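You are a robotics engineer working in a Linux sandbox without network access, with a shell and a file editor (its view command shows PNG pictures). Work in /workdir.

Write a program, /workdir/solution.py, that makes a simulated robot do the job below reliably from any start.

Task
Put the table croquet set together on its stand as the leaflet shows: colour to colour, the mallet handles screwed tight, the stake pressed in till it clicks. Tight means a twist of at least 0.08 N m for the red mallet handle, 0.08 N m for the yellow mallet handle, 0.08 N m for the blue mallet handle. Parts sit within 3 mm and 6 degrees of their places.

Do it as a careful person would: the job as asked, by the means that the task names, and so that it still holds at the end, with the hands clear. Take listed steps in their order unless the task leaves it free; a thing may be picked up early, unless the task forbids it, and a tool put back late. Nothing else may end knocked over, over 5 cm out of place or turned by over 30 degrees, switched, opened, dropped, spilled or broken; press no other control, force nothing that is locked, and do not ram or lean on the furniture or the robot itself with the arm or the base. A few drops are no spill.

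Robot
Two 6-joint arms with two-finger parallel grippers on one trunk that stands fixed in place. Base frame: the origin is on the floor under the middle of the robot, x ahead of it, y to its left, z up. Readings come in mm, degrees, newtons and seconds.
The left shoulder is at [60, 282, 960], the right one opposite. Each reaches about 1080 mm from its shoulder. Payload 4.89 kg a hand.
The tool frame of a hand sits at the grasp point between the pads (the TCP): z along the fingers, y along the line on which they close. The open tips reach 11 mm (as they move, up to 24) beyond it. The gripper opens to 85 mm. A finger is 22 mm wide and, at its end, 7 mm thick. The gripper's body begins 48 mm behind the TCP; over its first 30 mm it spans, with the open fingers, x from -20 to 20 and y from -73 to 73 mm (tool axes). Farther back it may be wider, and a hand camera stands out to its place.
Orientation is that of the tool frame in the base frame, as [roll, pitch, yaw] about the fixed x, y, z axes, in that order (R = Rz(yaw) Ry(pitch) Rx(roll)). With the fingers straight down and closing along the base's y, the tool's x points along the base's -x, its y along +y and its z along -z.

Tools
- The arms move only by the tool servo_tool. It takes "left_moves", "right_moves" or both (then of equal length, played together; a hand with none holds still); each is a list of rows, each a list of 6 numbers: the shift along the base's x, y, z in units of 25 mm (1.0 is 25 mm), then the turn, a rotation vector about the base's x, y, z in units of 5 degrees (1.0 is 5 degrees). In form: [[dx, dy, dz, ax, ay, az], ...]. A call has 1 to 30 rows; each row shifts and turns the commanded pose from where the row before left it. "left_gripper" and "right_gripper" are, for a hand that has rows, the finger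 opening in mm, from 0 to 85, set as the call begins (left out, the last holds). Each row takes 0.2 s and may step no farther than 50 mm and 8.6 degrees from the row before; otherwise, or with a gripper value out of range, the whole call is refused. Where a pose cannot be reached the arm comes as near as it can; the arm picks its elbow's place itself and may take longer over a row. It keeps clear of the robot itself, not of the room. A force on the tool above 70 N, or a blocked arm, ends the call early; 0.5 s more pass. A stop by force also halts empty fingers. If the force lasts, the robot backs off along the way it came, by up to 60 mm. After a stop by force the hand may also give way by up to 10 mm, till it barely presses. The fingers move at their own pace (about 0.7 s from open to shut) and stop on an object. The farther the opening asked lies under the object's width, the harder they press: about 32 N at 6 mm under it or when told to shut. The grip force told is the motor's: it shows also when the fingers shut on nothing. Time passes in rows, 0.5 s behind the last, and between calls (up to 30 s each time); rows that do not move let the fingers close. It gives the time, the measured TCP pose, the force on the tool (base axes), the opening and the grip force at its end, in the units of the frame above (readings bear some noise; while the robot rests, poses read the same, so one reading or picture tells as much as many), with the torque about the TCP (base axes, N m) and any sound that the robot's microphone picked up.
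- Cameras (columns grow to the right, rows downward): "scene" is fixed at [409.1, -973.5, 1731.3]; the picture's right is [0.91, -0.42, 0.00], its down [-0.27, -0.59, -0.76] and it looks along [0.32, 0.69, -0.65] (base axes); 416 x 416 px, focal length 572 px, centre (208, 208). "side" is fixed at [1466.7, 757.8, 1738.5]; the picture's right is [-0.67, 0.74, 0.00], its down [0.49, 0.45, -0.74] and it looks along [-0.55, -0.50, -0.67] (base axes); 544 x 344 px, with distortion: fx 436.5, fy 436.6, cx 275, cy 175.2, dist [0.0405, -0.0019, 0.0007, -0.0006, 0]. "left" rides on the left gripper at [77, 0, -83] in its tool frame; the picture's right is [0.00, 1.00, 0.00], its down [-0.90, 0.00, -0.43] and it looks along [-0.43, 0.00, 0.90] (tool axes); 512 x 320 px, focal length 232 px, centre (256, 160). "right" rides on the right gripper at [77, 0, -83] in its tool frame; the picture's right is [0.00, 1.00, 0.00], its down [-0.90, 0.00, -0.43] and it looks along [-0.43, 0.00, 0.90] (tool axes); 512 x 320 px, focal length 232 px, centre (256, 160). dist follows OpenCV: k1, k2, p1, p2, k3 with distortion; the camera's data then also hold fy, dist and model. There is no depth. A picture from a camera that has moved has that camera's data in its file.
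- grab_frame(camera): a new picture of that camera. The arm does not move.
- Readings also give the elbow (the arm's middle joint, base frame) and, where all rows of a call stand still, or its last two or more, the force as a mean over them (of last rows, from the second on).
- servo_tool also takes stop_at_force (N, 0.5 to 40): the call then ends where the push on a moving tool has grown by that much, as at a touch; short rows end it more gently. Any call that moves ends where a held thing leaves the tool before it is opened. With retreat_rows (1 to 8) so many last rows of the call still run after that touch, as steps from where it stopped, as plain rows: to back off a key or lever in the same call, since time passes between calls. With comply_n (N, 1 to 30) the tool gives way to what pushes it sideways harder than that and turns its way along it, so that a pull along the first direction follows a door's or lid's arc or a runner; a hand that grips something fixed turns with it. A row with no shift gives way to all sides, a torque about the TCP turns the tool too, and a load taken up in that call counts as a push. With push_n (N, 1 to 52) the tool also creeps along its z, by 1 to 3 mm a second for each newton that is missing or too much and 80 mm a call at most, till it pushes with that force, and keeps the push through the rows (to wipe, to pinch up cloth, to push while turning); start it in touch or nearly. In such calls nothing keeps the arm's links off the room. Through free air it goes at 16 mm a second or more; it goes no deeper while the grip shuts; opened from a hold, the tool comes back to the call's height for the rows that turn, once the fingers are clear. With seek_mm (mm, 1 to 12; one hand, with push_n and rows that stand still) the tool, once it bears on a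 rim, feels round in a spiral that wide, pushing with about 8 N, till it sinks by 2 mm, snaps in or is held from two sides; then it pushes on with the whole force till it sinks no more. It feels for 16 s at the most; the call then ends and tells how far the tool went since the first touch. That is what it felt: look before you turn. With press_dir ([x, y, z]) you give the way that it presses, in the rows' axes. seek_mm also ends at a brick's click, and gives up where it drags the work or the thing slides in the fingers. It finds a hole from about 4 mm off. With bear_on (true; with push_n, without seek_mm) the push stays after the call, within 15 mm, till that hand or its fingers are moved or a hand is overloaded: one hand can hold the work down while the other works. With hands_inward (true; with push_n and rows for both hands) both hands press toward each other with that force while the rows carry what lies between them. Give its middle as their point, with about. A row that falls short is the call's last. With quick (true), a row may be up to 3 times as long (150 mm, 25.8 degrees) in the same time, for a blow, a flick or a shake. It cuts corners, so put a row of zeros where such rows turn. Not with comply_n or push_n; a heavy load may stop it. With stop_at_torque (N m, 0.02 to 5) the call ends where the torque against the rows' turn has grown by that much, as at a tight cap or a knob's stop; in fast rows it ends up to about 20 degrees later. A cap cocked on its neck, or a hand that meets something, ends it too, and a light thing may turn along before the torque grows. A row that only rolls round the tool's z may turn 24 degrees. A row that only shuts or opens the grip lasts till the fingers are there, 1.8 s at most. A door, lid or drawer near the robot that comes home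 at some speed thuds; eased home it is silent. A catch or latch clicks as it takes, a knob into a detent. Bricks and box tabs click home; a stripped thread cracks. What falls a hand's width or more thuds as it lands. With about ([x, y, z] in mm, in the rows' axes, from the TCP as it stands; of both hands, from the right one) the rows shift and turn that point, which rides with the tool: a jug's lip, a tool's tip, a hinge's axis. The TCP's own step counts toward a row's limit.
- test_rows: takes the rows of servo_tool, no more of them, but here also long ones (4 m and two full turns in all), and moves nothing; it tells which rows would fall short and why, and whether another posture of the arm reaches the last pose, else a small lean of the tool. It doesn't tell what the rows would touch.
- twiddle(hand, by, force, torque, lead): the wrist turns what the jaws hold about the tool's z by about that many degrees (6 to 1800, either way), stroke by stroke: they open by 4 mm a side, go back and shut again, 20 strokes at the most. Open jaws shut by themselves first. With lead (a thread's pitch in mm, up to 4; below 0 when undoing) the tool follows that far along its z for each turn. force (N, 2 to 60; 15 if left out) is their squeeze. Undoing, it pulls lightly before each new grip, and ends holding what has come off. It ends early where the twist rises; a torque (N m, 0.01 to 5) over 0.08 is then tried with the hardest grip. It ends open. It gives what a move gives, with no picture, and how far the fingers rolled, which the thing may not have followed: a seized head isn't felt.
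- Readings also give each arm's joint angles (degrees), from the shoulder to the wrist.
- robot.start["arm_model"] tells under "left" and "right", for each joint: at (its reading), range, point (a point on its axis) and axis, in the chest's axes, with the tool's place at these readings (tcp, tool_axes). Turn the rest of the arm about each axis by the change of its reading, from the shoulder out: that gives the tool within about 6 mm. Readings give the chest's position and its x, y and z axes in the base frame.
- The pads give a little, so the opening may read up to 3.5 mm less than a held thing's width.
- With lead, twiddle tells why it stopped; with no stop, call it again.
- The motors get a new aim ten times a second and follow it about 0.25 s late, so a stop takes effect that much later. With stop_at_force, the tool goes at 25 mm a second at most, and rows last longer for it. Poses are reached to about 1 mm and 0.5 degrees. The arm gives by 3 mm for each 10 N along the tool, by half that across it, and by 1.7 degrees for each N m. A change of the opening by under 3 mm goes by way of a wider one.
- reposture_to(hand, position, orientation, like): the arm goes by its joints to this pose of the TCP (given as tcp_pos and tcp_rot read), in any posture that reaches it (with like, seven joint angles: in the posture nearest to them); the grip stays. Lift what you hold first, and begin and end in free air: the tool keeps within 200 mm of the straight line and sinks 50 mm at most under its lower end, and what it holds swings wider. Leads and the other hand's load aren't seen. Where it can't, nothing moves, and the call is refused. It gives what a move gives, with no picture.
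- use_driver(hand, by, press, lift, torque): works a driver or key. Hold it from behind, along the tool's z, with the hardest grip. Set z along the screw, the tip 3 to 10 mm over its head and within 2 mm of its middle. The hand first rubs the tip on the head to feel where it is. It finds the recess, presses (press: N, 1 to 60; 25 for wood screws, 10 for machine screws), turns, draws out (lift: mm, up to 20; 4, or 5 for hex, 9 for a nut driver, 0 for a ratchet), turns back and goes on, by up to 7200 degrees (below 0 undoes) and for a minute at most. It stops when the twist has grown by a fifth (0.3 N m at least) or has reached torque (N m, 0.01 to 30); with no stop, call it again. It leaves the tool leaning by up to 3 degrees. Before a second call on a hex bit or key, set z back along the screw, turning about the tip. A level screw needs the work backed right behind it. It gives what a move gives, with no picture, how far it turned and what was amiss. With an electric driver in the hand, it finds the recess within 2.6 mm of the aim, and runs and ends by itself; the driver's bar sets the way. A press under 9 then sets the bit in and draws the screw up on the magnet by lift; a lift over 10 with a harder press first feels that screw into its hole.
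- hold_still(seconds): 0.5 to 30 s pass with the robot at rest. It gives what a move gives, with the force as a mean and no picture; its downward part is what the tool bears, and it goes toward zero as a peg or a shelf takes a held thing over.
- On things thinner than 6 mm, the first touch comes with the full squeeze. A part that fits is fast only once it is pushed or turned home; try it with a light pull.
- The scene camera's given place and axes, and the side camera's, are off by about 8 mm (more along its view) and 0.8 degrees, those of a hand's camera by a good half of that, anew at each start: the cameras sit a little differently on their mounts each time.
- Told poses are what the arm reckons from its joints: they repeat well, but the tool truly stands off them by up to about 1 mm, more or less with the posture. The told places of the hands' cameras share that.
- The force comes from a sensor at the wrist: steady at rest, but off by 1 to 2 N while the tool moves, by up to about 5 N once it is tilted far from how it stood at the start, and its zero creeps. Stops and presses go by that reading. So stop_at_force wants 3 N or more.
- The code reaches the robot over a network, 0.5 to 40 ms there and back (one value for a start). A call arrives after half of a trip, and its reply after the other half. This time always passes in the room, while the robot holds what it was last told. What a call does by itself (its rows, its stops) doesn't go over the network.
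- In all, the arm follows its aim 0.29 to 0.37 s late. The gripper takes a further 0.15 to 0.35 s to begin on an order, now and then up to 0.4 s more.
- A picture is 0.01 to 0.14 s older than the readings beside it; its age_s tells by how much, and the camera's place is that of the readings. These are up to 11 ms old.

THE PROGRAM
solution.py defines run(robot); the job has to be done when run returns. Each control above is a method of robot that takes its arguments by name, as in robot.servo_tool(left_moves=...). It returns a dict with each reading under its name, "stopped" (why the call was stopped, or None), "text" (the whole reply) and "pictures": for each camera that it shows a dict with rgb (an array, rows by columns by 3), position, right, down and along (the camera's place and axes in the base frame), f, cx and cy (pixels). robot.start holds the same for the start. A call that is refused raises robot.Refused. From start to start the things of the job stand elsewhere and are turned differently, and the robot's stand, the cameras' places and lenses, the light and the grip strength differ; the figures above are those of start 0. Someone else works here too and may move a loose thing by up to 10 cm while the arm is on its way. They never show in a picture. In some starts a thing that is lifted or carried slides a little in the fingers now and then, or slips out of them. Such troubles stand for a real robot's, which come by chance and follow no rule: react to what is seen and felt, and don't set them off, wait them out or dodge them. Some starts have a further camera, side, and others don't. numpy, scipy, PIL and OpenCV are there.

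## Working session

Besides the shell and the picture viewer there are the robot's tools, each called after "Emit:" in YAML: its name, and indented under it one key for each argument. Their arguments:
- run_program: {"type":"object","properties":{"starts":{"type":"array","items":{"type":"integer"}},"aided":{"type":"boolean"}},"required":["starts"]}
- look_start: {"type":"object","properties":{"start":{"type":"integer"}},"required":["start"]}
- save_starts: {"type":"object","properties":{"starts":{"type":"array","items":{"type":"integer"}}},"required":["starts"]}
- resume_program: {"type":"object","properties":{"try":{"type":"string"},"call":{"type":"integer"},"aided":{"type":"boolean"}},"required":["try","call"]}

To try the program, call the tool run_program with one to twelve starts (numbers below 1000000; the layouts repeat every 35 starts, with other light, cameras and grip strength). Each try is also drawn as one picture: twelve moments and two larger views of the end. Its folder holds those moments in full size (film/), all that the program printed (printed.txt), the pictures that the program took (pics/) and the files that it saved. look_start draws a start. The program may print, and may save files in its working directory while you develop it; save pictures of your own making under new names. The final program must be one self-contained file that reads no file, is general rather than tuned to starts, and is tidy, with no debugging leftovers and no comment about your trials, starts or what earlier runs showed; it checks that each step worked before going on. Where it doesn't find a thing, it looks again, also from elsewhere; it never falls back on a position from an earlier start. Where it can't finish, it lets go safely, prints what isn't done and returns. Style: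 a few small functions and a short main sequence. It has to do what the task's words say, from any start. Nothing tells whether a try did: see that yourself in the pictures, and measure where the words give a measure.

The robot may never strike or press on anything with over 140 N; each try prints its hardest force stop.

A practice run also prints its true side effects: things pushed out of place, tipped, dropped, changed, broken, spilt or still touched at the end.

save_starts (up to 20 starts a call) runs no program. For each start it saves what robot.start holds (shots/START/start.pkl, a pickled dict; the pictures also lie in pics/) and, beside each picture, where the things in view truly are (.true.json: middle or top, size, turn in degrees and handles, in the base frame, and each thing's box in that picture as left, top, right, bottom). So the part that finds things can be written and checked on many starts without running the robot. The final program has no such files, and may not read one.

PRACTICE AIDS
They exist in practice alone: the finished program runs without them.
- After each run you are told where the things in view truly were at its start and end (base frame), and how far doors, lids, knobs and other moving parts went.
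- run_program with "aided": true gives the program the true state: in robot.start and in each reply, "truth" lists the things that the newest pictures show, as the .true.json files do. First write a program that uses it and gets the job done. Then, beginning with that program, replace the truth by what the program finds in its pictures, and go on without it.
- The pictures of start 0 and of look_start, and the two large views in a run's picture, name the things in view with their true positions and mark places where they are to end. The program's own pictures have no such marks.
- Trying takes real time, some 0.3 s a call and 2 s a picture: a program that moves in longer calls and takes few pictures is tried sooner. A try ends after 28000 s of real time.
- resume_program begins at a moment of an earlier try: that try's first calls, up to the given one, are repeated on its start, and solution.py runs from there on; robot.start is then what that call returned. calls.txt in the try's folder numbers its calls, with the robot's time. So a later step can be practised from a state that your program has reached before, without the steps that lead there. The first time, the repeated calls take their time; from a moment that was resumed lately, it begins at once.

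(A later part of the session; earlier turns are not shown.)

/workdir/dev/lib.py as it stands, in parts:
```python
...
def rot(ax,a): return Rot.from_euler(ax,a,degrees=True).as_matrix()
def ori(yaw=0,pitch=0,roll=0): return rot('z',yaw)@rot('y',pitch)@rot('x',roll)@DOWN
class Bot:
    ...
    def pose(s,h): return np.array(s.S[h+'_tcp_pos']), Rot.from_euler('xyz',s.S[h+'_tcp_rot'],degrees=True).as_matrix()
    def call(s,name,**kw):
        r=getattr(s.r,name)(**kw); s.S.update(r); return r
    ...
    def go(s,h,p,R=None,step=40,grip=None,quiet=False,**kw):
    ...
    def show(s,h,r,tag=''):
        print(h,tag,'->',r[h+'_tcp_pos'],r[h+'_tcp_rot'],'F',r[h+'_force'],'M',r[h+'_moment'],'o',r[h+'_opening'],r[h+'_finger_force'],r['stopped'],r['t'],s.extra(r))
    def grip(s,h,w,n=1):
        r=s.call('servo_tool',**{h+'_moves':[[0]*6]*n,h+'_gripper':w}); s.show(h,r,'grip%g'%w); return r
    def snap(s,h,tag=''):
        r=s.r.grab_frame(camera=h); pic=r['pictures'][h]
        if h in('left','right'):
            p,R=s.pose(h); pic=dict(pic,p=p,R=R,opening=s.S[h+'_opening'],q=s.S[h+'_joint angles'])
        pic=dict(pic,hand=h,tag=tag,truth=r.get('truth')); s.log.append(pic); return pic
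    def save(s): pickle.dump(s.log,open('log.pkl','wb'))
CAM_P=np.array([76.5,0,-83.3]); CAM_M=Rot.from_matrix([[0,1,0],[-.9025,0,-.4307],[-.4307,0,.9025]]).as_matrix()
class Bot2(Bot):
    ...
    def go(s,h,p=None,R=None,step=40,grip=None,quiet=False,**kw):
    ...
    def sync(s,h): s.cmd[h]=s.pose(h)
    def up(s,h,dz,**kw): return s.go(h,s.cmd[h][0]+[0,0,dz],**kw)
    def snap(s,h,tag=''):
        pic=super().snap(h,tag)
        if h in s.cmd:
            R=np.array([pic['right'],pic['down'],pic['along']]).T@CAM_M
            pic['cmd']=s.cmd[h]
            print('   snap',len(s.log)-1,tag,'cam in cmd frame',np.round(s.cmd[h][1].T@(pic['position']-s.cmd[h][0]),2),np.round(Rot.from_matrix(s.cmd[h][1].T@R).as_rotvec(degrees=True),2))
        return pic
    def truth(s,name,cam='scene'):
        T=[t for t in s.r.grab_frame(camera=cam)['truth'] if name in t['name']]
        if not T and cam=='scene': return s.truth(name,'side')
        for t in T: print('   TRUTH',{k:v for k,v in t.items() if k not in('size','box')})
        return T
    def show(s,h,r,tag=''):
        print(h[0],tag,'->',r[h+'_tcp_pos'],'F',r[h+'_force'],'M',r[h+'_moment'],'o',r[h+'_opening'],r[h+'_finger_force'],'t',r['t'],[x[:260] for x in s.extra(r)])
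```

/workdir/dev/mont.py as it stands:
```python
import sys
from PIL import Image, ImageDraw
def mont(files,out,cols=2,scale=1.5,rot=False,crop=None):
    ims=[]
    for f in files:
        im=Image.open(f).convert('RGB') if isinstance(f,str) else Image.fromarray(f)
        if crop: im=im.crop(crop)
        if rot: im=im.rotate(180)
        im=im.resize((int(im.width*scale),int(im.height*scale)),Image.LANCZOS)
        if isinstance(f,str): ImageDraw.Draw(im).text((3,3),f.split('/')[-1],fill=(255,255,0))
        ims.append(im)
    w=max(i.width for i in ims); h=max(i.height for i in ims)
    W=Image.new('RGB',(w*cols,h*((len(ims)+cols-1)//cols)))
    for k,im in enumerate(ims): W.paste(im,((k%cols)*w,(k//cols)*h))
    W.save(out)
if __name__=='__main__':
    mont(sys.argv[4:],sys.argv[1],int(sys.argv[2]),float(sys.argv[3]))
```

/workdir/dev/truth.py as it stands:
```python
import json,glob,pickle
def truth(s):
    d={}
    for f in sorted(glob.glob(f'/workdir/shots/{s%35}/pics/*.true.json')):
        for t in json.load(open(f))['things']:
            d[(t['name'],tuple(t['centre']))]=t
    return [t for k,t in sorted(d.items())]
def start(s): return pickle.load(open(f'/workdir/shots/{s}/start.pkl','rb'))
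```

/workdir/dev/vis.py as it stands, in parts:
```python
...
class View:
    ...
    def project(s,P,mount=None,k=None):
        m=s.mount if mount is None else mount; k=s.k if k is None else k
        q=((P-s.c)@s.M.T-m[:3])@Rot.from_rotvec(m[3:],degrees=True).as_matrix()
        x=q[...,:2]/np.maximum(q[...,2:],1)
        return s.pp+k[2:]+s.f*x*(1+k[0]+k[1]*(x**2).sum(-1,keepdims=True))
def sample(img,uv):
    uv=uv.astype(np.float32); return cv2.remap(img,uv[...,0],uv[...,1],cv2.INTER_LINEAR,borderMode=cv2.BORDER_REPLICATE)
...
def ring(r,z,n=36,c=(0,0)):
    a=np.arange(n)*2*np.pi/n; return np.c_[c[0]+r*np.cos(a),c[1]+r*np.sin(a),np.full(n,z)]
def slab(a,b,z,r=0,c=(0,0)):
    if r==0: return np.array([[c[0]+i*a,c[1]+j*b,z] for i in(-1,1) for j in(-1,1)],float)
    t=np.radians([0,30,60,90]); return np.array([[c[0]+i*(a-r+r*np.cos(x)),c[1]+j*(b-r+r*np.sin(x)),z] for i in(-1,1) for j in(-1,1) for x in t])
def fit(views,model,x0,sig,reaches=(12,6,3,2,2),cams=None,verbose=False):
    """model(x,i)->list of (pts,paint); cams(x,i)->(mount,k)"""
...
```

Emit:
run_program:
  starts: [41]
  aided: true

```text
start 41: the program ran to its end; ended at 25 s after 24 calls; force stops 0; side effects: none; picture: runs/013_start41/film.png
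truly, at the start (base frame, mm): croquet stand middle [697.0, -27.0, 758.0], turned -71.0 degrees; red mallet head middle [888.0, 134.0, 753.0], turned -46.0 degrees; red croquet ball middle [684.0, 170.0, 756.0], turned -159.0 degrees; yellow mallet head middle [864.0, 310.0, 761.0], turned 86.0 degrees; yellow croquet ball middle [703.0, 304.0, 764.0], turned -5.0 degrees; blue mallet head middle [681.0, 464.0, 758.0], turned -101.0 degrees; blue croquet ball middle [914.0, 349.0, 764.0], turned -109.0 degrees; wire hoop middle [679.0, -285.0, 782.0], turned -90.0 degrees; wire hoop middle [754.0, -285.0, 782.0], turned -90.0 degrees; wire hoop middle [679.0, -395.0, 782.0], turned -90.0 degrees; wire hoop middle [754.0, -395.0, 782.0], turned -90.0 degrees; red mallet handle middle [865.0, -370.0, 849.0], turned -90.0 degrees; yellow mallet handle middle [865.0, -250.0, 849.0], turned -90.0 degrees; blue mallet handle middle [865.0, -310.0, 849.0], turned -90.0 degrees; striped stake middle [865.0, -430.0, 803.0], turned -90.0 degrees; croquet parts board middle [775.0, 320.0, 746.0], turned -90.0 degrees
truly, at the end (base frame, mm): croquet stand middle [798.0, -99.0, 758.0], turned -26.0 degrees; red mallet head middle [888.0, 134.0, 753.0], turned -46.0 degrees; red croquet ball middle [684.0, 170.0, 756.0], turned -159.0 degrees; yellow mallet head middle [864.0, 310.0, 761.0], turned 86.0 degrees; yellow croquet ball middle [703.0, 304.0, 764.0], turned -5.0 degrees; blue mallet head middle [681.0, 464.0, 758.0], turned -101.0 degrees; blue croquet ball middle [914.0, 349.0, 764.0], turned -109.0 degrees; wire hoop middle [681.0, -290.0, 782.0], turned -91.0 degrees; wire hoop middle [756.0, -292.0, 782.0], turned -91.0 degrees; wire hoop middle [679.0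, -400.0, 782.0], turned -91.0 degrees; wire hoop middle [754.0, -402.0, 782.0], turned -91.0 degrees; red mallet handle middle [866.0, -380.0, 849.0], turned -91.0 degrees; yellow mallet handle middle [869.0, -260.0, 849.0], turned -91.0 degrees; blue mallet handle middle [868.0, -320.0, 849.0], turned -91.0 degrees; striped stake middle [865.0, -439.0, 803.0], turned -91.0 degrees; croquet parts board middle [777.0, -347.0, 751.0], turned -91.0 degrees
': [740.0, 776.0]}
r [744.3 -10.7 850. ] -> [744.0, -10.2, 850.2] F [-0.4, -0.5, 0.3] M [0.09, -0.09, 0.02] o 55.2 0.0 t 2.7 []
r grip55 -> [744.2, -10.5, 850.4] F [-0.5, -0.6, -0.2] M [0.09, -0.09, 0.02] o 55.2 0.0 t 5.0 []
   TRUTH {'name': 'croquet stand', 'centre': [697.0, -27.0, 758.0], 'yaw': -71.0, 'tilt': 0, 'foot_top_z': [740.0, 776.0]}
r [744.3 -10.7 850. ] -> [744.2, -10.5, 850.4] F [-0.1, -0.6, 0.0] M [0.09, -0.02, 0.01] o 55.2 0.0 t 5.8 []
r grip55 -> [744.2, -10.5, 850.4] F [-0.3, -0.4, 0.2] M [0.06, -0.05, 0.01] o 55.2 0.1 t 8.1 []
r [744.3 -10.7 785. ] -> [744.4, -10.3, 784.9] F [-0.7, -0.6, 0.3] M [0.08, -0.11, 0.02] o 55.2 0.1 t 11.4 []
   snap 0  cam in cmd frame [ 76.8   -0.29 -83.8 ] [-0.04  0.06  0.08]
r grip0 -> [744.1, -10.6, 784.9] F [-5.6, -0.4, 1.4] M [0.06, -0.23, -0.03] o 35.6 38.4 t 13.3 []
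   snap 1  cam in cmd frame [ 76.55  -0.48 -83.7 ] [0.05 0.11 0.22]
r [769.3 -25.7 785. ] -> [769.4, -25.7, 784.6] F [-1.1, 1.6, 0.0] M [0.06, -0.16, -0.17] o 35.6 38.5 t 15.2 []
   TRUTH {'name': 'croquet stand', 'centre': [727.0, -52.0, 758.0], 'yaw': -57.0, 'tilt': 0, 'foot_top_z': [740.0, 776.0]}
r [794.3 -40.7 785. ] -> [794.5, -40.2, 784.6] F [-3.0, 2.5, -0.2] M [-0.17, 0.08, -0.55] o 35.6 39.1 t 17.1 []
   TRUTH {'name': 'croquet stand', 'centre': [761.0, -76.0, 758.0], 'yaw': -42.0, 'tilt': 0, 'foot_top_z': [740.0, 776.0]}
r [819.3 -55.7 785. ] -> [819.8, -55.7, 784.8] F [-1.9, 0.4, 0.0] M [0.16, 0.12, -0.43] o 35.6 39.1 t 18.9 []
   TRUTH {'name': 'croquet stand', 'centre': [796.0, -99.0, 758.0], 'yaw': -27.0, 'tilt': 0, 'foot_top_z': [740.0, 776.0]}
r [819.3 -55.7 795. ] -> [820.4, -55.4, 795.0] F [-0.3, -0.5, -6.3] M [0.34, -0.2, 0.0] o 35.6 38.9 t 20.0 []
   TRUTH {'name': 'croquet stand', 'centre': [797.0, -100.0, 767.0], 'yaw': -26.0, 'tilt': 1, 'foot_top_z': [747.0, 787.0]}
r grip0 -> [820.3, -55.5, 795.0] F [-0.1, -0.2, -6.6] M [0.31, -0.18, 0.0] o 35.6 39.0 t 21.5 []
r [819.3 -55.7 785. ] -> [821.0, -55.4, 786.1] F [-0.9, 0.0, -4.3] M [0.02, -0.19, -0.03] o 35.6 39.4 t 22.5 []
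   TRUTH {'name': 'croquet stand', 'centre': [798.0, -99.0, 759.0], 'yaw': -26.0, 'tilt': 1, 'foot_top_z': [740.0, 778.0]}
r grip55 -> [820.6, -56.5, 785.3] F [-0.4, -0.2, 0.3] M [0.02, -0.07, 0.01] o 55.2 0.0 t 23.8 []
r [819.3 -55.7 885. ] -> [820.2, -55.6, 885.5] F [-0.5, -0.8, -0.4] M [0.11, -0.08, -0.01] o 55.2 0.1 t 25.1 []
   TRUTH {'name': 'croquet stand', 'centre': [798.0, -99.0, 758.0], 'yaw': -26.0, 'tilt': 0, 'foot_top_z': [740.0, 776.0]}
```

```bash
cd /workdir; cat > solution.py <<'EOF'
import sys; sys.path.insert(0,'/workdir/dev')
from lib import *
def run(robot):
    b=Bot2(robot); h='right'; b.cmd[h]=(b.cmd[h][0],ori(0))
    def T(): b.truth('yellow mallet handle')
    for d in ((1.5,0),(0,2.5),(-2.5,0),(3.5,0),(0,-4.5)):
        b.go(h,[744,-10,980],quiet=True); b.go(h,[744+d[0],-10+d[1],976],quiet=True)
        r=b.go(h,[744+d[0],-10+d[1],964],step=1,stop_at_force=4,quiet=True); print(d,r['right_tcp_pos'],r['right_force'],r['right_moment']); T()
    r=b.call('servo_tool',right_moves=[[0]*6]*2,push_n=8,seek_mm=6); b.show(h,r,'seek'); T(); b.sync(h)
    b.snap(h,'in')
    b.grip(h,24,3); T(); b.grip(h,40,10); T(); b.up(h,60); b.grip(h,40,20); T(); b.snap(h,'free')
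    b.save()
EOF
```

```text
(no output)
```

Emit:
resume_program:
  try: "010_start41"
  call: 64
  aided: true

```text
start 41: the program ran to its end; ended at 131 s after 31 calls; force stops 0; side effects: none; picture: runs/014_start41/film.png
truly, at the start (base frame, mm): croquet stand middle [697.0, -27.0, 758.0], turned -71.0 degrees; red mallet head middle [888.0, 134.0, 753.0], turned -46.0 degrees; red croquet ball middle [684.0, 170.0, 756.0], turned -159.0 degrees; yellow mallet head middle [864.0, 310.0, 761.0], turned 86.0 degrees; yellow croquet ball middle [703.0, 304.0, 764.0], turned -5.0 degrees; blue mallet head middle [681.0, 464.0, 758.0], turned -101.0 degrees; blue croquet ball middle [914.0, 349.0, 764.0], turned -109.0 degrees; wire hoop middle [679.0, -285.0, 782.0], turned -90.0 degrees; wire hoop middle [754.0, -285.0, 782.0], turned -90.0 degrees; wire hoop middle [679.0, -395.0, 782.0], turned -90.0 degrees; wire hoop middle [754.0, -395.0, 782.0], turned -90.0 degrees; red mallet handle middle [865.0, -370.0, 849.0], turned -90.0 degrees; yellow mallet handle middle [865.0, -250.0, 849.0], turned -90.0 degrees; blue mallet handle middle [865.0, -310.0, 849.0], turned -90.0 degrees; striped stake middle [865.0, -430.0, 803.0], turned -90.0 degrees; croquet parts board middle [775.0, 320.0, 746.0], turned -90.0 degrees
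truly, at the end (base frame, mm): croquet stand middle [697.0, -27.0, 758.0], turned -71.0 degrees; red mallet head middle [889.0, 133.0, 753.0], turned -46.0 degrees; red croquet ball middle [684.0, 170.0, 756.0], turned -159.0 degrees; yellow mallet head middle [744.0, -11.0, 773.0], turned -70.0 degrees; yellow croquet ball middle [703.0, 304.0, 764.0], turned -5.0 degrees; blue mallet head middle [681.0, 464.0, 758.0], turned -101.0 degrees; blue croquet ball middle [914.0, 349.0, 764.0], turned -109.0 degrees; wire hoop middle [679.0, -285.0, 782.0], turned -90.0 degrees; wire hoop middle [754.0, -285.0, 782.0], turned -90.0 degrees; wire hoop middle [679.0, -395.0, 782.0], turned -90.0 degrees; wire hoop middle [754.0, -395.0, 782.0], turned -90.0 degrees; red mallet handle middle [865.0, -370.0, 849.0], turned -90.0 degrees; yellow mallet handle middle [744.0, -11.0, 884.0], turned -90.0 degrees; blue mallet handle middle [865.0, -310.0, 849.0], turned -90.0 degrees; striped stake middle [865.0, -430.0, 803.0], turned -90.0 degrees; croquet parts board middle [775.0, 320.0, 746.0], turned -90.0 degrees
(1.5, 0) [745.1, -10.5, 969.0] [-0.5, -0.6, 0.7] [0.08, -0.06, 0.02]
   TRUTH {'name': 'yellow mallet handle', 'centre': [745.0, -10.0, 884.0], 'yaw': -90.0, 'tilt': 0, 'foot_top_z': [783.0, 985.0]}
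(0, 2.5) [745.0, -8.0, 969.2] [-0.9, -1.2, 0.7] [-0.14, -0.12, -0.01]
   TRUTH {'name': 'yellow mallet handle', 'centre': [744.0, -9.0, 884.0], 'yaw': -90.0, 'tilt': 1, 'foot_top_z': [783.0, 985.0]}
(-2.5, 0) [741.7, -9.5, 969.0] [-0.2, -0.6, 1.3] [0.01, -0.07, 0.01]
   TRUTH {'name': 'yellow mallet handle', 'centre': [742.0, -10.0, 884.0], 'yaw': -90.0, 'tilt': 1, 'foot_top_z': [783.0, 985.0]}
(3.5, 0) [746.2, -9.9, 969.2] [-0.9, 0.2, 0.9] [-0.05, -0.11, 0.01]
   TRUTH {'name': 'yellow mallet handle', 'centre': [745.0, -10.0, 884.0], 'yaw': -90.0, 'tilt': 0, 'foot_top_z': [783.0, 985.0]}
(0, -4.5) [744.6, -13.6, 969.3] [-0.7, 0.5, 1.2] [0.19, -0.17, 0.02]
   TRUTH {'name': 'yellow mallet handle', 'centre': [744.0, -13.0, 884.0], 'yaw': -90.0, 'tilt': 1, 'foot_top_z': [783.0, 985.0]}
r seek -> [748.7, -17.7, 968.9] F [-0.9, 3.3, 6.8] M [0.56, -0.16, -0.04] o 16.1 38.5 t 120.0 ['the right tool went since the first touch: [4.4, -4.0, 0.0]']
   TRUTH {'name': 'yellow mallet handle', 'centre': [747.0, -15.0, 885.0], 'yaw': -90.0, 'tilt': 2, 'foot_top_z': [784.0, 986.0]}
   snap 0 in cam in cmd frame [ 77.65  -0.58 -83.63] [ 0.05 -0.01  0.05]
r grip24 -> [748.7, -17.5, 969.1] F [-0.9, -0.5, 0.0] M [0.1, -0.12, -0.01] o 24.5 0.0 t 122.5 []
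   TRUTH {'name': 'yellow mallet handle', 'centre': [744.0, -12.0, 884.0], 'yaw': -90.0, 'tilt': 0, 'foot_top_z': [783.0, 985.0]}
r grip40 -> [748.7, -17.5, 969.1] F [-0.8, -0.7, -0.1] M [0.09, -0.12, -0.01] o 40.3 0.0 t 125.6 []
   TRUTH {'name': 'yellow mallet handle', 'centre': [744.0, -11.0, 884.0], 'yaw': -90.0, 'tilt': 0, 'foot_top_z': [783.0, 985.0]}
r [ 748.7  -17.7 1028.9] -> [747.9, -18.9, 1025.1] F [-0.9, -0.1, -0.1] M [0.02, -0.13, -0.01] o 40.3 0.0 t 126.7 []
r grip40 -> [748.0, -18.9, 1025.3] F [-1.0, -0.8, 0.0] M [0.12, -0.14, 0.01] o 40.3 0.1 t 131.3 []
   TRUTH {'name': 'yellow mallet handle', 'centre': [744.0, -11.0, 884.0], 'yaw': -90.0, 'tilt': 0, 'foot_top_z': [783.0, 985.0]}
   snap 1 free cam in cmd frame [ 7.737e+01 -3.000e-02 -8.062e+01] [1.08 0.47 0.06]
```

```bash
cd /workdir; cat $(ls -d runs/* | tail -1)/printed.txt | cut -c1-400
```

```text
(1.5, 0) [745.1, -10.5, 969.0] [-0.5, -0.6, 0.7] [0.08, -0.06, 0.02]
   TRUTH {'name': 'yellow mallet handle', 'centre': [745.0, -10.0, 884.0], 'yaw': -90.0, 'tilt': 0, 'foot_top_z': [783.0, 985.0]}
(0, 2.5) [745.0, -8.0, 969.2] [-0.9, -1.2, 0.7] [-0.14, -0.12, -0.01]
   TRUTH {'name': 'yellow mallet handle', 'centre': [744.0, -9.0, 884.0], 'yaw': -90.0, 'tilt': 1, 'foot_top_z': [783.0, 985.0]}
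(-2.5, 0) [741.7, -9.5, 969.0] [-0.2, -0.6, 1.3] [0.01, -0.07, 0.01]
   TRUTH {'name': 'yellow mallet handle', 'centre': [742.0, -10.0, 884.0], 'yaw': -90.0, 'tilt': 1, 'foot_top_z': [783.0, 985.0]}
(3.5, 0) [746.2, -9.9, 969.2] [-0.9, 0.2, 0.9] [-0.05, -0.11, 0.01]
   TRUTH {'name': 'yellow mallet handle', 'centre': [745.0, -10.0, 884.0], 'yaw': -90.0, 'tilt': 0, 'foot_top_z': [783.0, 985.0]}
(0, -4.5) [744.6, -13.6, 969.3] [-0.7, 0.5, 1.2] [0.19, -0.17, 0.02]
   TRUTH {'name': 'yellow mallet handle', 'centre': [744.0, -13.0, 884.0], 'yaw': -90.0, 'tilt': 1, 'foot_top_z': [783.0, 985.0]}
r seek -> [748.7, -17.7, 968.9] F [-0.9, 3.3, 6.8] M [0.56, -0.16, -0.04] o 16.1 38.5 t 120.0 ['the right tool went since the first touch: [4.4, -4.0, 0.0]']
   TRUTH {'name': 'yellow mallet handle', 'centre': [747.0, -15.0, 885.0], 'yaw': -90.0, 'tilt': 2, 'foot_top_z': [784.0, 986.0]}
   snap 0 in cam in cmd frame [ 77.65  -0.58 -83.63] [ 0.05 -0.01  0.05]
r grip24 -> [748.7, -17.5, 969.1] F [-0.9, -0.5, 0.0] M [0.1, -0.12, -0.01] o 24.5 0.0 t 122.5 []
   TRUTH {'name': 'yellow mallet handle', 'centre': [744.0, -12.0, 884.0], 'yaw': -90.0, 'tilt': 0, 'foot_top_z': [783.0, 985.0]}
r grip40 -> [748.7, -17.5, 969.1] F [-0.8, -0.7, -0.1] M [0.09, -0.12, -0.01] o 40.3 0.0 t 125.6 []
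   TRUTH {'name': 'yellow mallet handle', 'centre': [744.0, -11.0, 884.0], 'yaw': -90.0, 'tilt': 0, 'foot_top_z': [783.0, 985.0]}
r [ 748.7  -17.7 1028.9] -> [747.9, -18.9, 1025.1] F [-0.9, -0.1, -0.1] M [0.02, -0.13, -0.01] o 40.3 0.0 t 126.7 []
r grip40 -> [748.0, -18.9, 1025.3] F [-1.0, -0.8, 0.0] M [0.12, -0.14, 0.01] o 40.3 0.1 t 131.3 []
   TRUTH {'name': 'yellow mallet handle', 'centre': [744.0, -11.0, 884.0], 'yaw': -90.0, 'tilt': 0, 'foot_top_z': [783.0, 985.0]}
   snap 1 free cam in cmd frame [ 7.737e+01 -3.000e-02 -8.062e+01] [1.08 0.47 0.06]
```

```bash
cd /workdir; python3 - <<'EOF'
import sys; sys.path.insert(0,'dev')
from truth import *
import numpy as np
L=np.array([60,420]);R=np.array([60,-420])
for s in range(35):
    T=truth(s); st=[t for t in T if 'stand' in t['name']][0]; c=np.array(st['centre'][:2]); a=np.radians(st['yaw']); u=np.array([np.cos(a),np.sin(a)]); v=np.array([-u[1],u[0]])
    cr=[c+k*88*u+50*v for k in(-1,0,1)]; so=[c+k*102*u-57*v for k in(-1,1)]
    d=lambda P,A:int(max(np.linalg.norm(p-A) for p in P))
    hs=[np.array(t['centre'][:2]) for t in T if 'head' in t['name']]; bs=[np.array(t['centre'][:2]) for t in T if 'ball' in t['name']]
    ha=[np.array(t['centre'][:2]) for t in T if 'handle' in t['name']]; sk=[np.array(t['centre'][:2]) for t in T if 'stake' in t['name']]
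    bo=[(int(t['centre'][0]),int(t['centre'][1]),int(t['yaw'])) for t in T if 'board' in t['name']]
    print(s,c.astype(int),int(st['yaw']),'crad L',d(cr,L),'R',d(cr,R),'best',int(max(min(np.linalg.norm(p-L),np.linalg.norm(p-R)) for p in cr)),'sock R',d(so,R),'heads L',d(hs,L),'balls L',d(bs,L),'hand R',d(ha,R),d(sk,R) if sk else None,bo)
EOF
```

```text
0 [824 -45] 130 crad L 964 R 829 best 829 sock R 934 heads L 824 balls L 1000 hand R 871 853 [(825, 320, -90)]
1 [750  47] 85 crad L 779 R 855 best 739 sock R 942 heads L 911 balls L 846 hand R 834 805 []
2 [752 -17] -14 crad L 889 R 899 best 889 sock R 841 heads L 861 balls L 794 hand R 834 805 [(775, 370, -90)]
3 [ 773 -136] 15 crad L 922 R 861 best 861 sock R 864 heads L 861 balls L 822 hand R 813 807 [(775, -390, -90)]
4 [804   2] 3 crad L 905 R 956 best 905 sock R 926 heads L 819 balls L 895 hand R 820 792 [(775, 370, -90)]
5 [861  96] 82 crad L 842 R 977 best 842 sock R 1063 heads L 870 balls L 775 hand R 890 846 []
6 [697 -27] -71 crad L 878 R 819 best 797 sock R 723 heads L 876 balls L 856 hand R 822 805 [(775, -340, -90)]
7 [747  29] 150 crad L 879 R 822 best 822 sock R 919 heads L 764 balls L 826 hand R 849 810 [(775, 420, -90)]
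8 [848   8] 94 crad L 898 R 893 best 847 sock R 993 heads L 763 balls L 693 hand R 834 805 [(764, 367, -91)]
9 [861 108] 90 crad L 850 R 971 best 850 sock R 1064 heads L 632 balls L 722 hand R 866 810 [(775, 470, -90)]
10 [807  97] 28 crad L 835 R 1002 best 835 sock R 1005 heads L 891 balls L 847 hand R 909 876 [(825, 470, -90)]
11 [830 -30] -179 crad L 993 R 924 best 924 sock R 979 heads L 872 balls L 814 hand R 882 855 [(825, -290, -90)]
12 [ 729 -120] 5 crad L 893 R 832 best 832 sock R 815 heads L 1034 balls L 749 hand R 794 783 [(775, 270, -90)]
13 [840 -14] 6 crad L 940 R 979 best 940 sock R 957 heads L 829 balls L 875 hand R 849 810 [(775, -240, -90)]
14 [829 168] 111 crad L 832 R 950 best 832 sock R 1054 heads L 696 balls L 902 hand R 914 858 []
15 [801   6] -178 crad L 949 R 913 best 913 sock R 971 heads L 780 balls L 857 hand R 834 805 [(775, -290, -90)]
16 [836  50] 21 crad L 889 R 1003 best 889 sock R 1000 heads L 781 balls L 916 hand R 896 859 [(820, 413, -87)]
17 [855  36] -96 crad L 961 R 1009 best 930 sock R 937 heads L 832 balls L 856 hand R 817 824 [(774, -287, -77)]
18 [749 127] -86 crad L 835 R 971 best 835 sock R 897 heads L 909 balls L 848 hand R 905 849 [(825, 470, -90)]
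19 [783  12] 90 crad L 836 R 850 best 787 sock R 945 heads L 846 balls L 871 hand R 834 805 [(775, 370, -90)]
20 [748 -28] 121 crad L 882 R 749 best 749 sock R 857 heads L 822 balls L 843 hand R 814 796 [(767, -341, -90)]
21 [818 112] 158 crad L 907 R 937 best 907 sock R 1030 heads L 768 balls L 903 hand R 882 855 [(825, 370, -90)]
22 [819   2] -95 crad L 949 R 960 best 910 sock R 886 heads L 869 balls L 726 hand R 822 805 [(775, -340, -90)]
23 [763  85] -23 crad L 866 R 955 best 866 sock R 877 heads L 864 balls L 798 hand R 830 786 [(765, -290, -96)]
24 [790   6] -50 crad L 939 R 912 best 912 sock R 813 heads L 800 balls L 863 hand R 822 805 []
25 [755 -43] -168 crad L 932 R 863 best 863 sock R 905 heads L 844 balls L 883 hand R 834 805 [(775, -290, -90)]
26 [743  41] -178 crad L 882 R 876 best 876 sock R 940 heads L 848 balls L 862 hand R 830 788 [(784, 419, -84)]
27 [852  59] 90 crad L 867 R 933 best 838 sock R 1028 heads L 840 balls L 733 hand R 834 805 [(775, 370, -90)]
28 [801  31] -94 crad L 920 R 960 best 882 sock R 887 heads L 906 balls L 959 hand R 865 829 [(825, 320, -90)]
29 [777  28] 86 crad L 814 R 862 best 772 sock R 952 heads L 872 balls L 881 hand R 816 784 [(775, 370, -90)]
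30 [759  57] -82 crad L 880 R 931 best 858 sock R 848 heads L 892 balls L 800 hand R 849 813 [(775, 420, -90)]
31 [692  39] -104 crad L 814 R 880 best 785 sock R 829 heads L 729 balls L 859 hand R 821 785 [(780, 370, -88)]
32 [833  19] 81 crad L 856 R 910 best 823 sock R 998 heads L 877 balls L 989 hand R 871 855 [(825, 320, -90)]
33 [796 -64] 100 crad L 910 R 799 best 784 sock R 903 heads L 891 balls L 821 hand R 813 807 [(774, 255, -82)]
34 [791  10] -8 crad L 905 R 948 best 905 sock R 899 heads L 845 balls L 815 hand R 830 786 [(765, -291, -95)]
```

```bash
cd /workdir; cat > solution.py <<'EOF'
import sys; sys.path.insert(0,'/workdir/dev')
from lib import *
def run(robot):
    b=Bot2(robot); h='right'
    def stand():
        t=b.truth('stand')[0]; c=np.array(t['centre']); Rs=rot('z',t['yaw'])
        return (lambda u,v,z: np.array([*(c+Rs@[u,v,0])[:2],z])), t['yaw']
    def exact(h,p,R=None):
        b.go(h,p,R,quiet=True)
        for k in range(3):
            e=np.array(p)-b.pose(h)[0]
            if np.linalg.norm(e)<.6: break
            b.go(h,b.cmd[h][0]+e,quiet=True)
    wrap=lambda a:(a+90)%180-90
    b.go('left',[600,400,1000],ori(0))
    L,yaw=stand()
    b.go(h,L(0,-57,900),ori(wrap(yaw)),grip=20); b.grip(h,20,8); L,yaw=stand()
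    for u,v,z,y in ((0,-57,830,90),(70,-57,810,90),(-70,-57,810,90),(70,-57,810,0),(-70,-57,810,0)):
        b.go(h,L(u,v,z),ori(wrap(yaw+y)),quiet=True); b.grip(h,85 if y==0 else 70,2); b.snap(h,'sockets')
    b.up(h,100)
    H=b.truth('hoop'); c=np.array(sorted(H,key=lambda t:(t['centre'][0],-t['centre'][1]))[0]['centre'])
    b.go(h,[*c[:2],920],ori(0)); b.grip(h,85,8);  b.snap(h,'rack')
    H=b.truth('hoop'); c=np.array(sorted(H,key=lambda t:(t['centre'][0],-t['centre'][1]))[0]['centre'])
    b.go(h,[c[0]-10,c[1],850],ori(0)); b.snap(h,'hoop')
    b.go(h,[*c[:2],860],ori(45)); b.snap(h,'hoop')
    b.go(h,[*c[:2],860],ori(90),grip=20); b.snap(h,'hoop')
    exact(h,[c[0],c[1]+12,815]); b.snap(h,'open'); b.grip(h,0); b.snap(h,'shut'); b.up(h,30,step=5); b.truth('hoop'); b.up(h,50); b.snap(h,'held')
    b.save()
EOF
```

```text
(no output)
```

Emit:
run_program:
  starts: [76]
  aided: true

```text
start 76: the program ran to its end; ended at 41 s after 41 calls; force stops 0; side effects: cq hoop2 is still touched; picture: runs/015_start76/film.png
truly, at the start (base frame, mm): croquet stand middle [697.0, -27.0, 758.0], turned -71.0 degrees; red mallet head middle [888.0, 133.0, 753.0], turned -46.0 degrees; red croquet ball middle [684.0, 169.0, 756.0], turned -159.0 degrees; yellow mallet head middle [864.0, 310.0, 761.0], turned 86.0 degrees; yellow croquet ball middle [703.0, 304.0, 764.0], turned -5.0 degrees; blue mallet head middle [681.0, 464.0, 758.0], turned -101.0 degrees; blue croquet ball middle [914.0, 349.0, 764.0], turned -109.0 degrees; wire hoop middle [679.0, -285.0, 782.0], turned -90.0 degrees; wire hoop middle [754.0, -285.0, 782.0], turned -90.0 degrees; wire hoop middle [678.0, -395.0, 782.0], turned -90.0 degrees; wire hoop middle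 [753.0, -395.0, 782.0], turned -90.0 degrees; red mallet handle middle [865.0, -370.0, 849.0], turned -90.0 degrees; yellow mallet handle middle [865.0, -250.0, 849.0], turned -90.0 degrees; blue mallet handle middle [865.0, -310.0, 849.0], turned -90.0 degrees; striped stake middle [865.0, -430.0, 803.0], turned -90.0 degrees; croquet parts board middle [775.0, -340.0, 751.0], turned -90.0 degrees
truly, at the end (base frame, mm): croquet stand middle [697.0, -27.0, 758.0], turned -71.0 degrees; red mallet head middle [888.0, 133.0, 753.0], turned -46.0 degrees; red croquet ball middle [684.0, 169.0, 756.0], turned -159.0 degrees; yellow mallet head middle [864.0, 310.0, 761.0], turned 86.0 degrees; yellow croquet ball middle [703.0, 304.0, 764.0], turned -5.0 degrees; blue mallet head middle [681.0, 464.0, 758.0], turned -101.0 degrees; blue croquet ball middle [914.0, 349.0, 764.0], turned -109.0 degrees; wire hoop middle [678.0, -285.0, 782.0], turned -90.0 degrees; wire hoop middle [753.0, -285.0, 782.0], turned -90.0 degrees; wire hoop middle [678.0, -395.0, 862.0], turned -90.0 degrees; wire hoop middle [753.0, -395.0, 782.0], turned -90.0 degrees; red mallet handle middle [864.0, -370.0, 849.0], turned -90.0 degrees; yellow mallet handle middle [865.0, -250.0, 849.0], turned -90.0 degrees; blue mallet handle middle [865.0, -310.0, 849.0], turned -90.0 degrees; striped stake middle [864.0, -430.0, 803.0], turned -90.0 degrees; croquet parts board middle [774.0, -340.0, 751.0], turned -90.0 degrees
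'yaw': -90.0, 'tilt': 2, 'foot_top_z': [748.0, 816.0]}
   TRUTH {'name': 'wire hoop', 'centre': [753.0, -395.0, 782.0], 'yaw': -90.0, 'tilt': 2, 'foot_top_z': [748.0, 816.0]}
r [ 678. -395.  920.] -> [676.7, -394.8, 920.5] F [0.8, 0.3, 0.3] M [-0.04, 0.13, 0.0] o 84.8 0.0 t 27.7 []
r grip85 -> [677.7, -395.1, 920.6] F [0.4, 0.7, 0.0] M [-0.1, 0.06, -0.01] o 84.8 0.1 t 30.0 []
   snap 5 rack cam in cmd frame [ 77.6   0.8 -83.8] [-0.04 -0.16  0.01]
   TRUTH {'name': 'wire hoop', 'centre': [679.0, -285.0, 782.0], 'yaw': -90.0, 'tilt': 2, 'foot_top_z': [748.0, 816.0]}
   TRUTH {'name': 'wire hoop', 'centre': [754.0, -285.0, 782.0], 'yaw': -90.0, 'tilt': 2, 'foot_top_z': [748.0, 816.0]}
   TRUTH {'name': 'wire hoop', 'centre': [678.0, -395.0, 782.0], 'yaw': -90.0, 'tilt': 2, 'foot_top_z': [748.0, 816.0]}
   TRUTH {'name': 'wire hoop', 'centre': [753.0, -395.0, 782.0], 'yaw': -90.0, 'tilt': 2, 'foot_top_z': [748.0, 816.0]}
r [ 668. -395.  850.] -> [667.2, -394.6, 850.3] F [1.2, 0.3, 0.3] M [-0.01, 0.19, -0.02] o 84.8 0.1 t 31.1 []
   snap 6 hoop cam in cmd frame [ 78.2   1.2 -83.5] [-0.03 -0.12  0.  ]
r [ 678. -395.  860.] -> [677.9, -395.0, 860.8] F [0.7, 0.0, 0.5] M [-0.01, 0.14, 0.01] o 84.8 0.0 t 33.0 []
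   snap 7 hoop cam in cmd frame [ 76.58   0.92 -84.  ] [-0.05 -0.14 -0.15]
r [ 678. -395.  860.] -> [677.8, -394.9, 860.6] F [0.7, 0.4, 0.3] M [-0.06, 0.12, -0.01] o 19.6 0.1 t 34.9 []
   snap 8 hoop cam in cmd frame [ 75.7   0.4 -83.9] [-0.13 -0.08 -0.05]
   snap 9 open cam in cmd frame [ 76.    0.4 -83.9] [-0.13 -0.11  0.05]
r grip0 -> [678.5, -383.3, 815.4] F [2.3, -0.2, 0.7] M [0.02, 0.03, 0.01] o 3.1 17.6 t 38.1 []
   snap 10 shut cam in cmd frame [ 75.8   0.4 -84.1] [ 0.03 -0.11  0.06]
r [ 678.6 -383.6  844.7] -> [678.3, -383.1, 845.4] F [0.7, 1.0, -0.5] M [-0.13, 0.09, -0.01] o 3.1 17.5 t 40.0 []
   TRUTH {'name': 'wire hoop', 'centre': [678.0, -285.0, 782.0], 'yaw': -90.0, 'tilt': 2, 'foot_top_z': [748.0, 816.0]}
   TRUTH {'name': 'wire hoop', 'centre': [753.0, -285.0, 782.0], 'yaw': -90.0, 'tilt': 2, 'foot_top_z': [748.0, 816.0]}
   TRUTH {'name': 'wire hoop', 'centre': [678.0, -395.0, 812.0], 'yaw': -90.0, 'tilt': 0, 'foot_top_z': [778.0, 846.0]}
   TRUTH {'name': 'wire hoop', 'centre': [753.0, -395.0, 782.0], 'yaw': -90.0, 'tilt': 2, 'foot_top_z': [748.0, 816.0]}
r [ 678.6 -383.6  894.7] -> [678.2, -383.4, 895.2] F [0.9, 0.4, -0.4] M [-0.05, 0.16, -0.01] o 3.1 17.2 t 41.1 []
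   snap 11 held cam in cmd frame [ 75.8   0.6 -83.8] [-0.16 -0.12  0.03]
```

```bash
cd /workdir; python3 - <<'EOF'
import sys,pickle; sys.path.insert(0,'dev')
from mont import mont
A=pickle.load(open('runs/015_start76/log.pkl','rb'))
mont([A[i]['rgb'] for i in (0,3,5,6,8,11)],'v/a.png',2,1.5)
EOF
```

```text
(no output)
```

View /workdir/v/a.png

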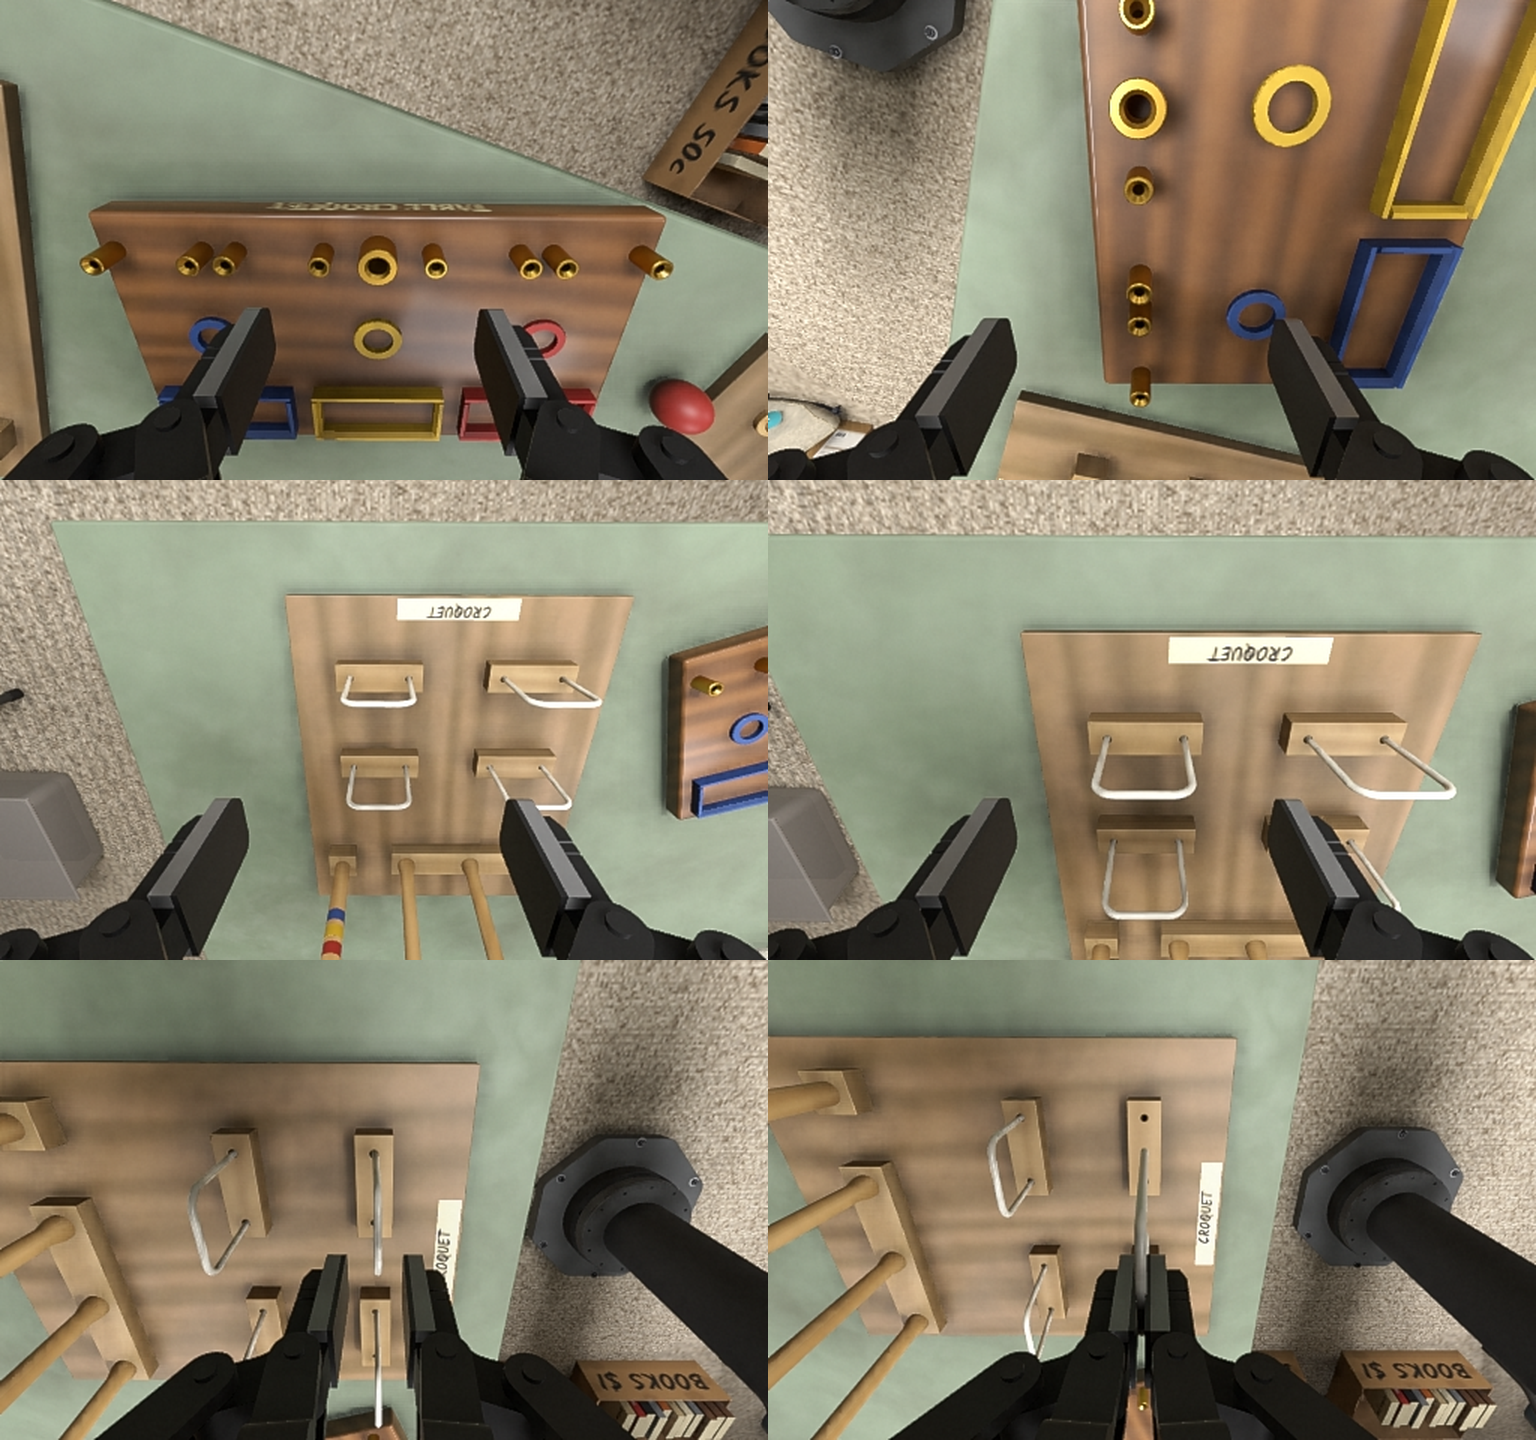

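```bash
cd /workdir/dev; cat > m4.py <<'EOF'
import pickle,sys,glob
from vis import *
from lib import rot,CAM_M,CAM_P
from mont import mont
A=pickle.load(open('/workdir/runs/015_start76/log.pkl','rb'))[:5]
S=[(np.r_[slab(135,77.5,1,2),slab(135,77.5,18.5,2),slab(133.5,76,20,1)],'wood')]
for k,c in ((-1,'red'),(0,'yellow'),(1,'blue')):
    S.append((np.r_[slab(37.7,17.7,20,0,(k*88,50)),slab(37.9,17.9,29.3,0,(k*88,50))],c))
    S.append((np.r_[ring(12.7,20,36,(k*88,-6)),ring(12.7,24,36,(k*88,-6))],c))
def model(x,i):
    R=rot('z',x[3]); return [(P@R.T+x[:3],c) for P,c in S]
V=[View(p) for p in A]
for v in V: v.pp-=.5
x,sd,R=fit(V,model,[697,-27,740,-71]+[0]*6,[3,3,.01,2]+[4]*3+[.5]*3,(14,8,4,2,2),lambda x,i:(x[4:10],None))
print(x.round(2),sd.round(2))
ims=[]
for v in V:
    v.mount=x[4:]
    y,sd,R=fit([v],model,x[:4],[3,3,.01,2],(4,2,2)); print((y-x[:4]).round(2))
    u,w=np.meshgrid(np.arange(-135,135,.2),np.arange(-70,-44,.2)); P=np.stack([u,w,np.full_like(u,36)],-1)@rot('z',y[3]).T+y[:3]
    im=sample(v.rgb,v.project(P)).clip(0,255).astype(np.uint8).copy()
    for uu in(-123,-81,-67,-25,0,25,67,81,123):
        cv2.circle(im,(int((uu+135)*5),int((-57+70)*5)),int(5*(4.5 if uu else 8)),(255,0,255),1)
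    ims.append(im)
mont(ims,'../v/a.png',1,1)
EOF
python3 m4.py
```

```text
[ 6.9668e+02 -2.5950e+01  7.4000e+02 -7.1240e+01  3.5200e+00 -4.6800e+00
  2.5700e+00 -1.7000e-01 -4.0000e-02 -8.0000e-02] [0.06 0.07 0.01 0.03 0.13 0.14 0.07 0.04 0.03 0.03]
[ 0.2  -0.04 -0.   -0.  ]
[ 0.    0.12 -0.   -0.04]
[-0.2  -0.06 -0.    0.02]
[-0.07  0.17 -0.   -0.01]
[ 0.17 -0.16  0.    0.06]
```

View /workdir/v/a.png

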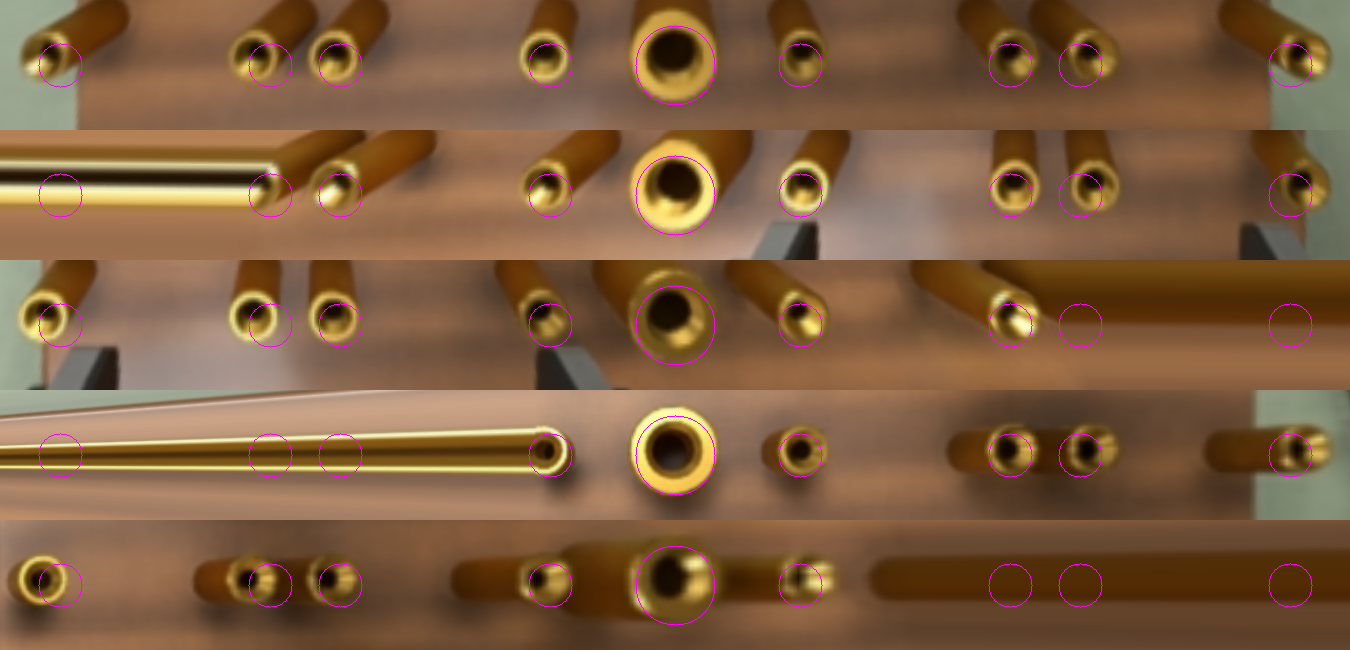

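```bash
cd /workdir; cat > solution.py <<'EOF'
import sys; sys.path.insert(0,'/workdir/dev')
from lib import *
def run(robot):
    b=Bot2(robot); h='right'
    def tr(n): return [t for t in robot.grab_frame(camera='scene')['truth'] if n in t['name']]
    def stand():
        t=tr('stand')[0]; c=np.array(t['centre']); Rs=rot('z',t['yaw'])
        return (lambda u,v,z: np.array([*(c+Rs@[u,v,0])[:2],z])), t['yaw']
    def exact(h,p,R=None,**k):
        b.go(h,p,R,quiet=True,**k)
        for k in range(3):
            e=np.array(p)-b.pose(h)[0]
            if np.linalg.norm(e)<.6: break
            b.go(h,b.cmd[h][0]+e,quiet=True)
    b.go('left',[560,180,1050],ori(0),quiet=True); b.go('right',[600,-130,950],ori(0),quiet=True); b.snap('left','other hand')
    b.go('left',[560,180,950],ori(0,0,-35),quiet=True); b.snap('left','other hand'); b.go('right',[600,-130,950],ori(90),grip=40,quiet=True); b.snap('left','other hand')
    b.go('left',[600,400,1000],ori(0),quiet=True)
    for k,(u,off) in enumerate(((47,(0,0)),(105,(1.5,1.5)),(-47,(0,-2.5)))):
        H=[t for t in tr('hoop') if t['centre'][1]<-200]; c=np.array(sorted(H,key=lambda t:(t['centre'][0],-t['centre'][1]))[0]['centre'])
        b.go(h,[*c[:2],880],ori(0),grip=58,quiet=True); b.snap(h,'hover')
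        exact(h,[*c[:2],813]); b.grip(h,0); b.up(h,60,step=10,quiet=True)
        L,yaw=stand()
        b.go(h,L(u,-58,880),ori(yaw+90),quiet=True); exact(h,L(u+off[0],-58+off[1],850)); b.snap(h,'held')
        b.up(h,-30,step=2,stop_at_force=5); b.snap(h,'in'); b.grip(h,49); b.up(h,60,quiet=True); b.snap(h,'after')
        for t in tr('hoop'):
            if t['centre'][1]>-200: print(t['centre'],t['yaw'],t['tilt'],t['foot_top_z'],'want',L(u,-58,0).round(1))
    c=np.array(tr('stake')[0]['centre'])
    b.go(h,[700,c[1]-20,940],ori(0),grip=36,quiet=True); b.snap(h,'stake'); b.go(h,[*c[:2],1000],ori(-90),quiet=True);b.go(h,[*c[:2],930],quiet=True); b.snap(h,'stake')
    b.save()
EOF
```

```text
(no output)
```

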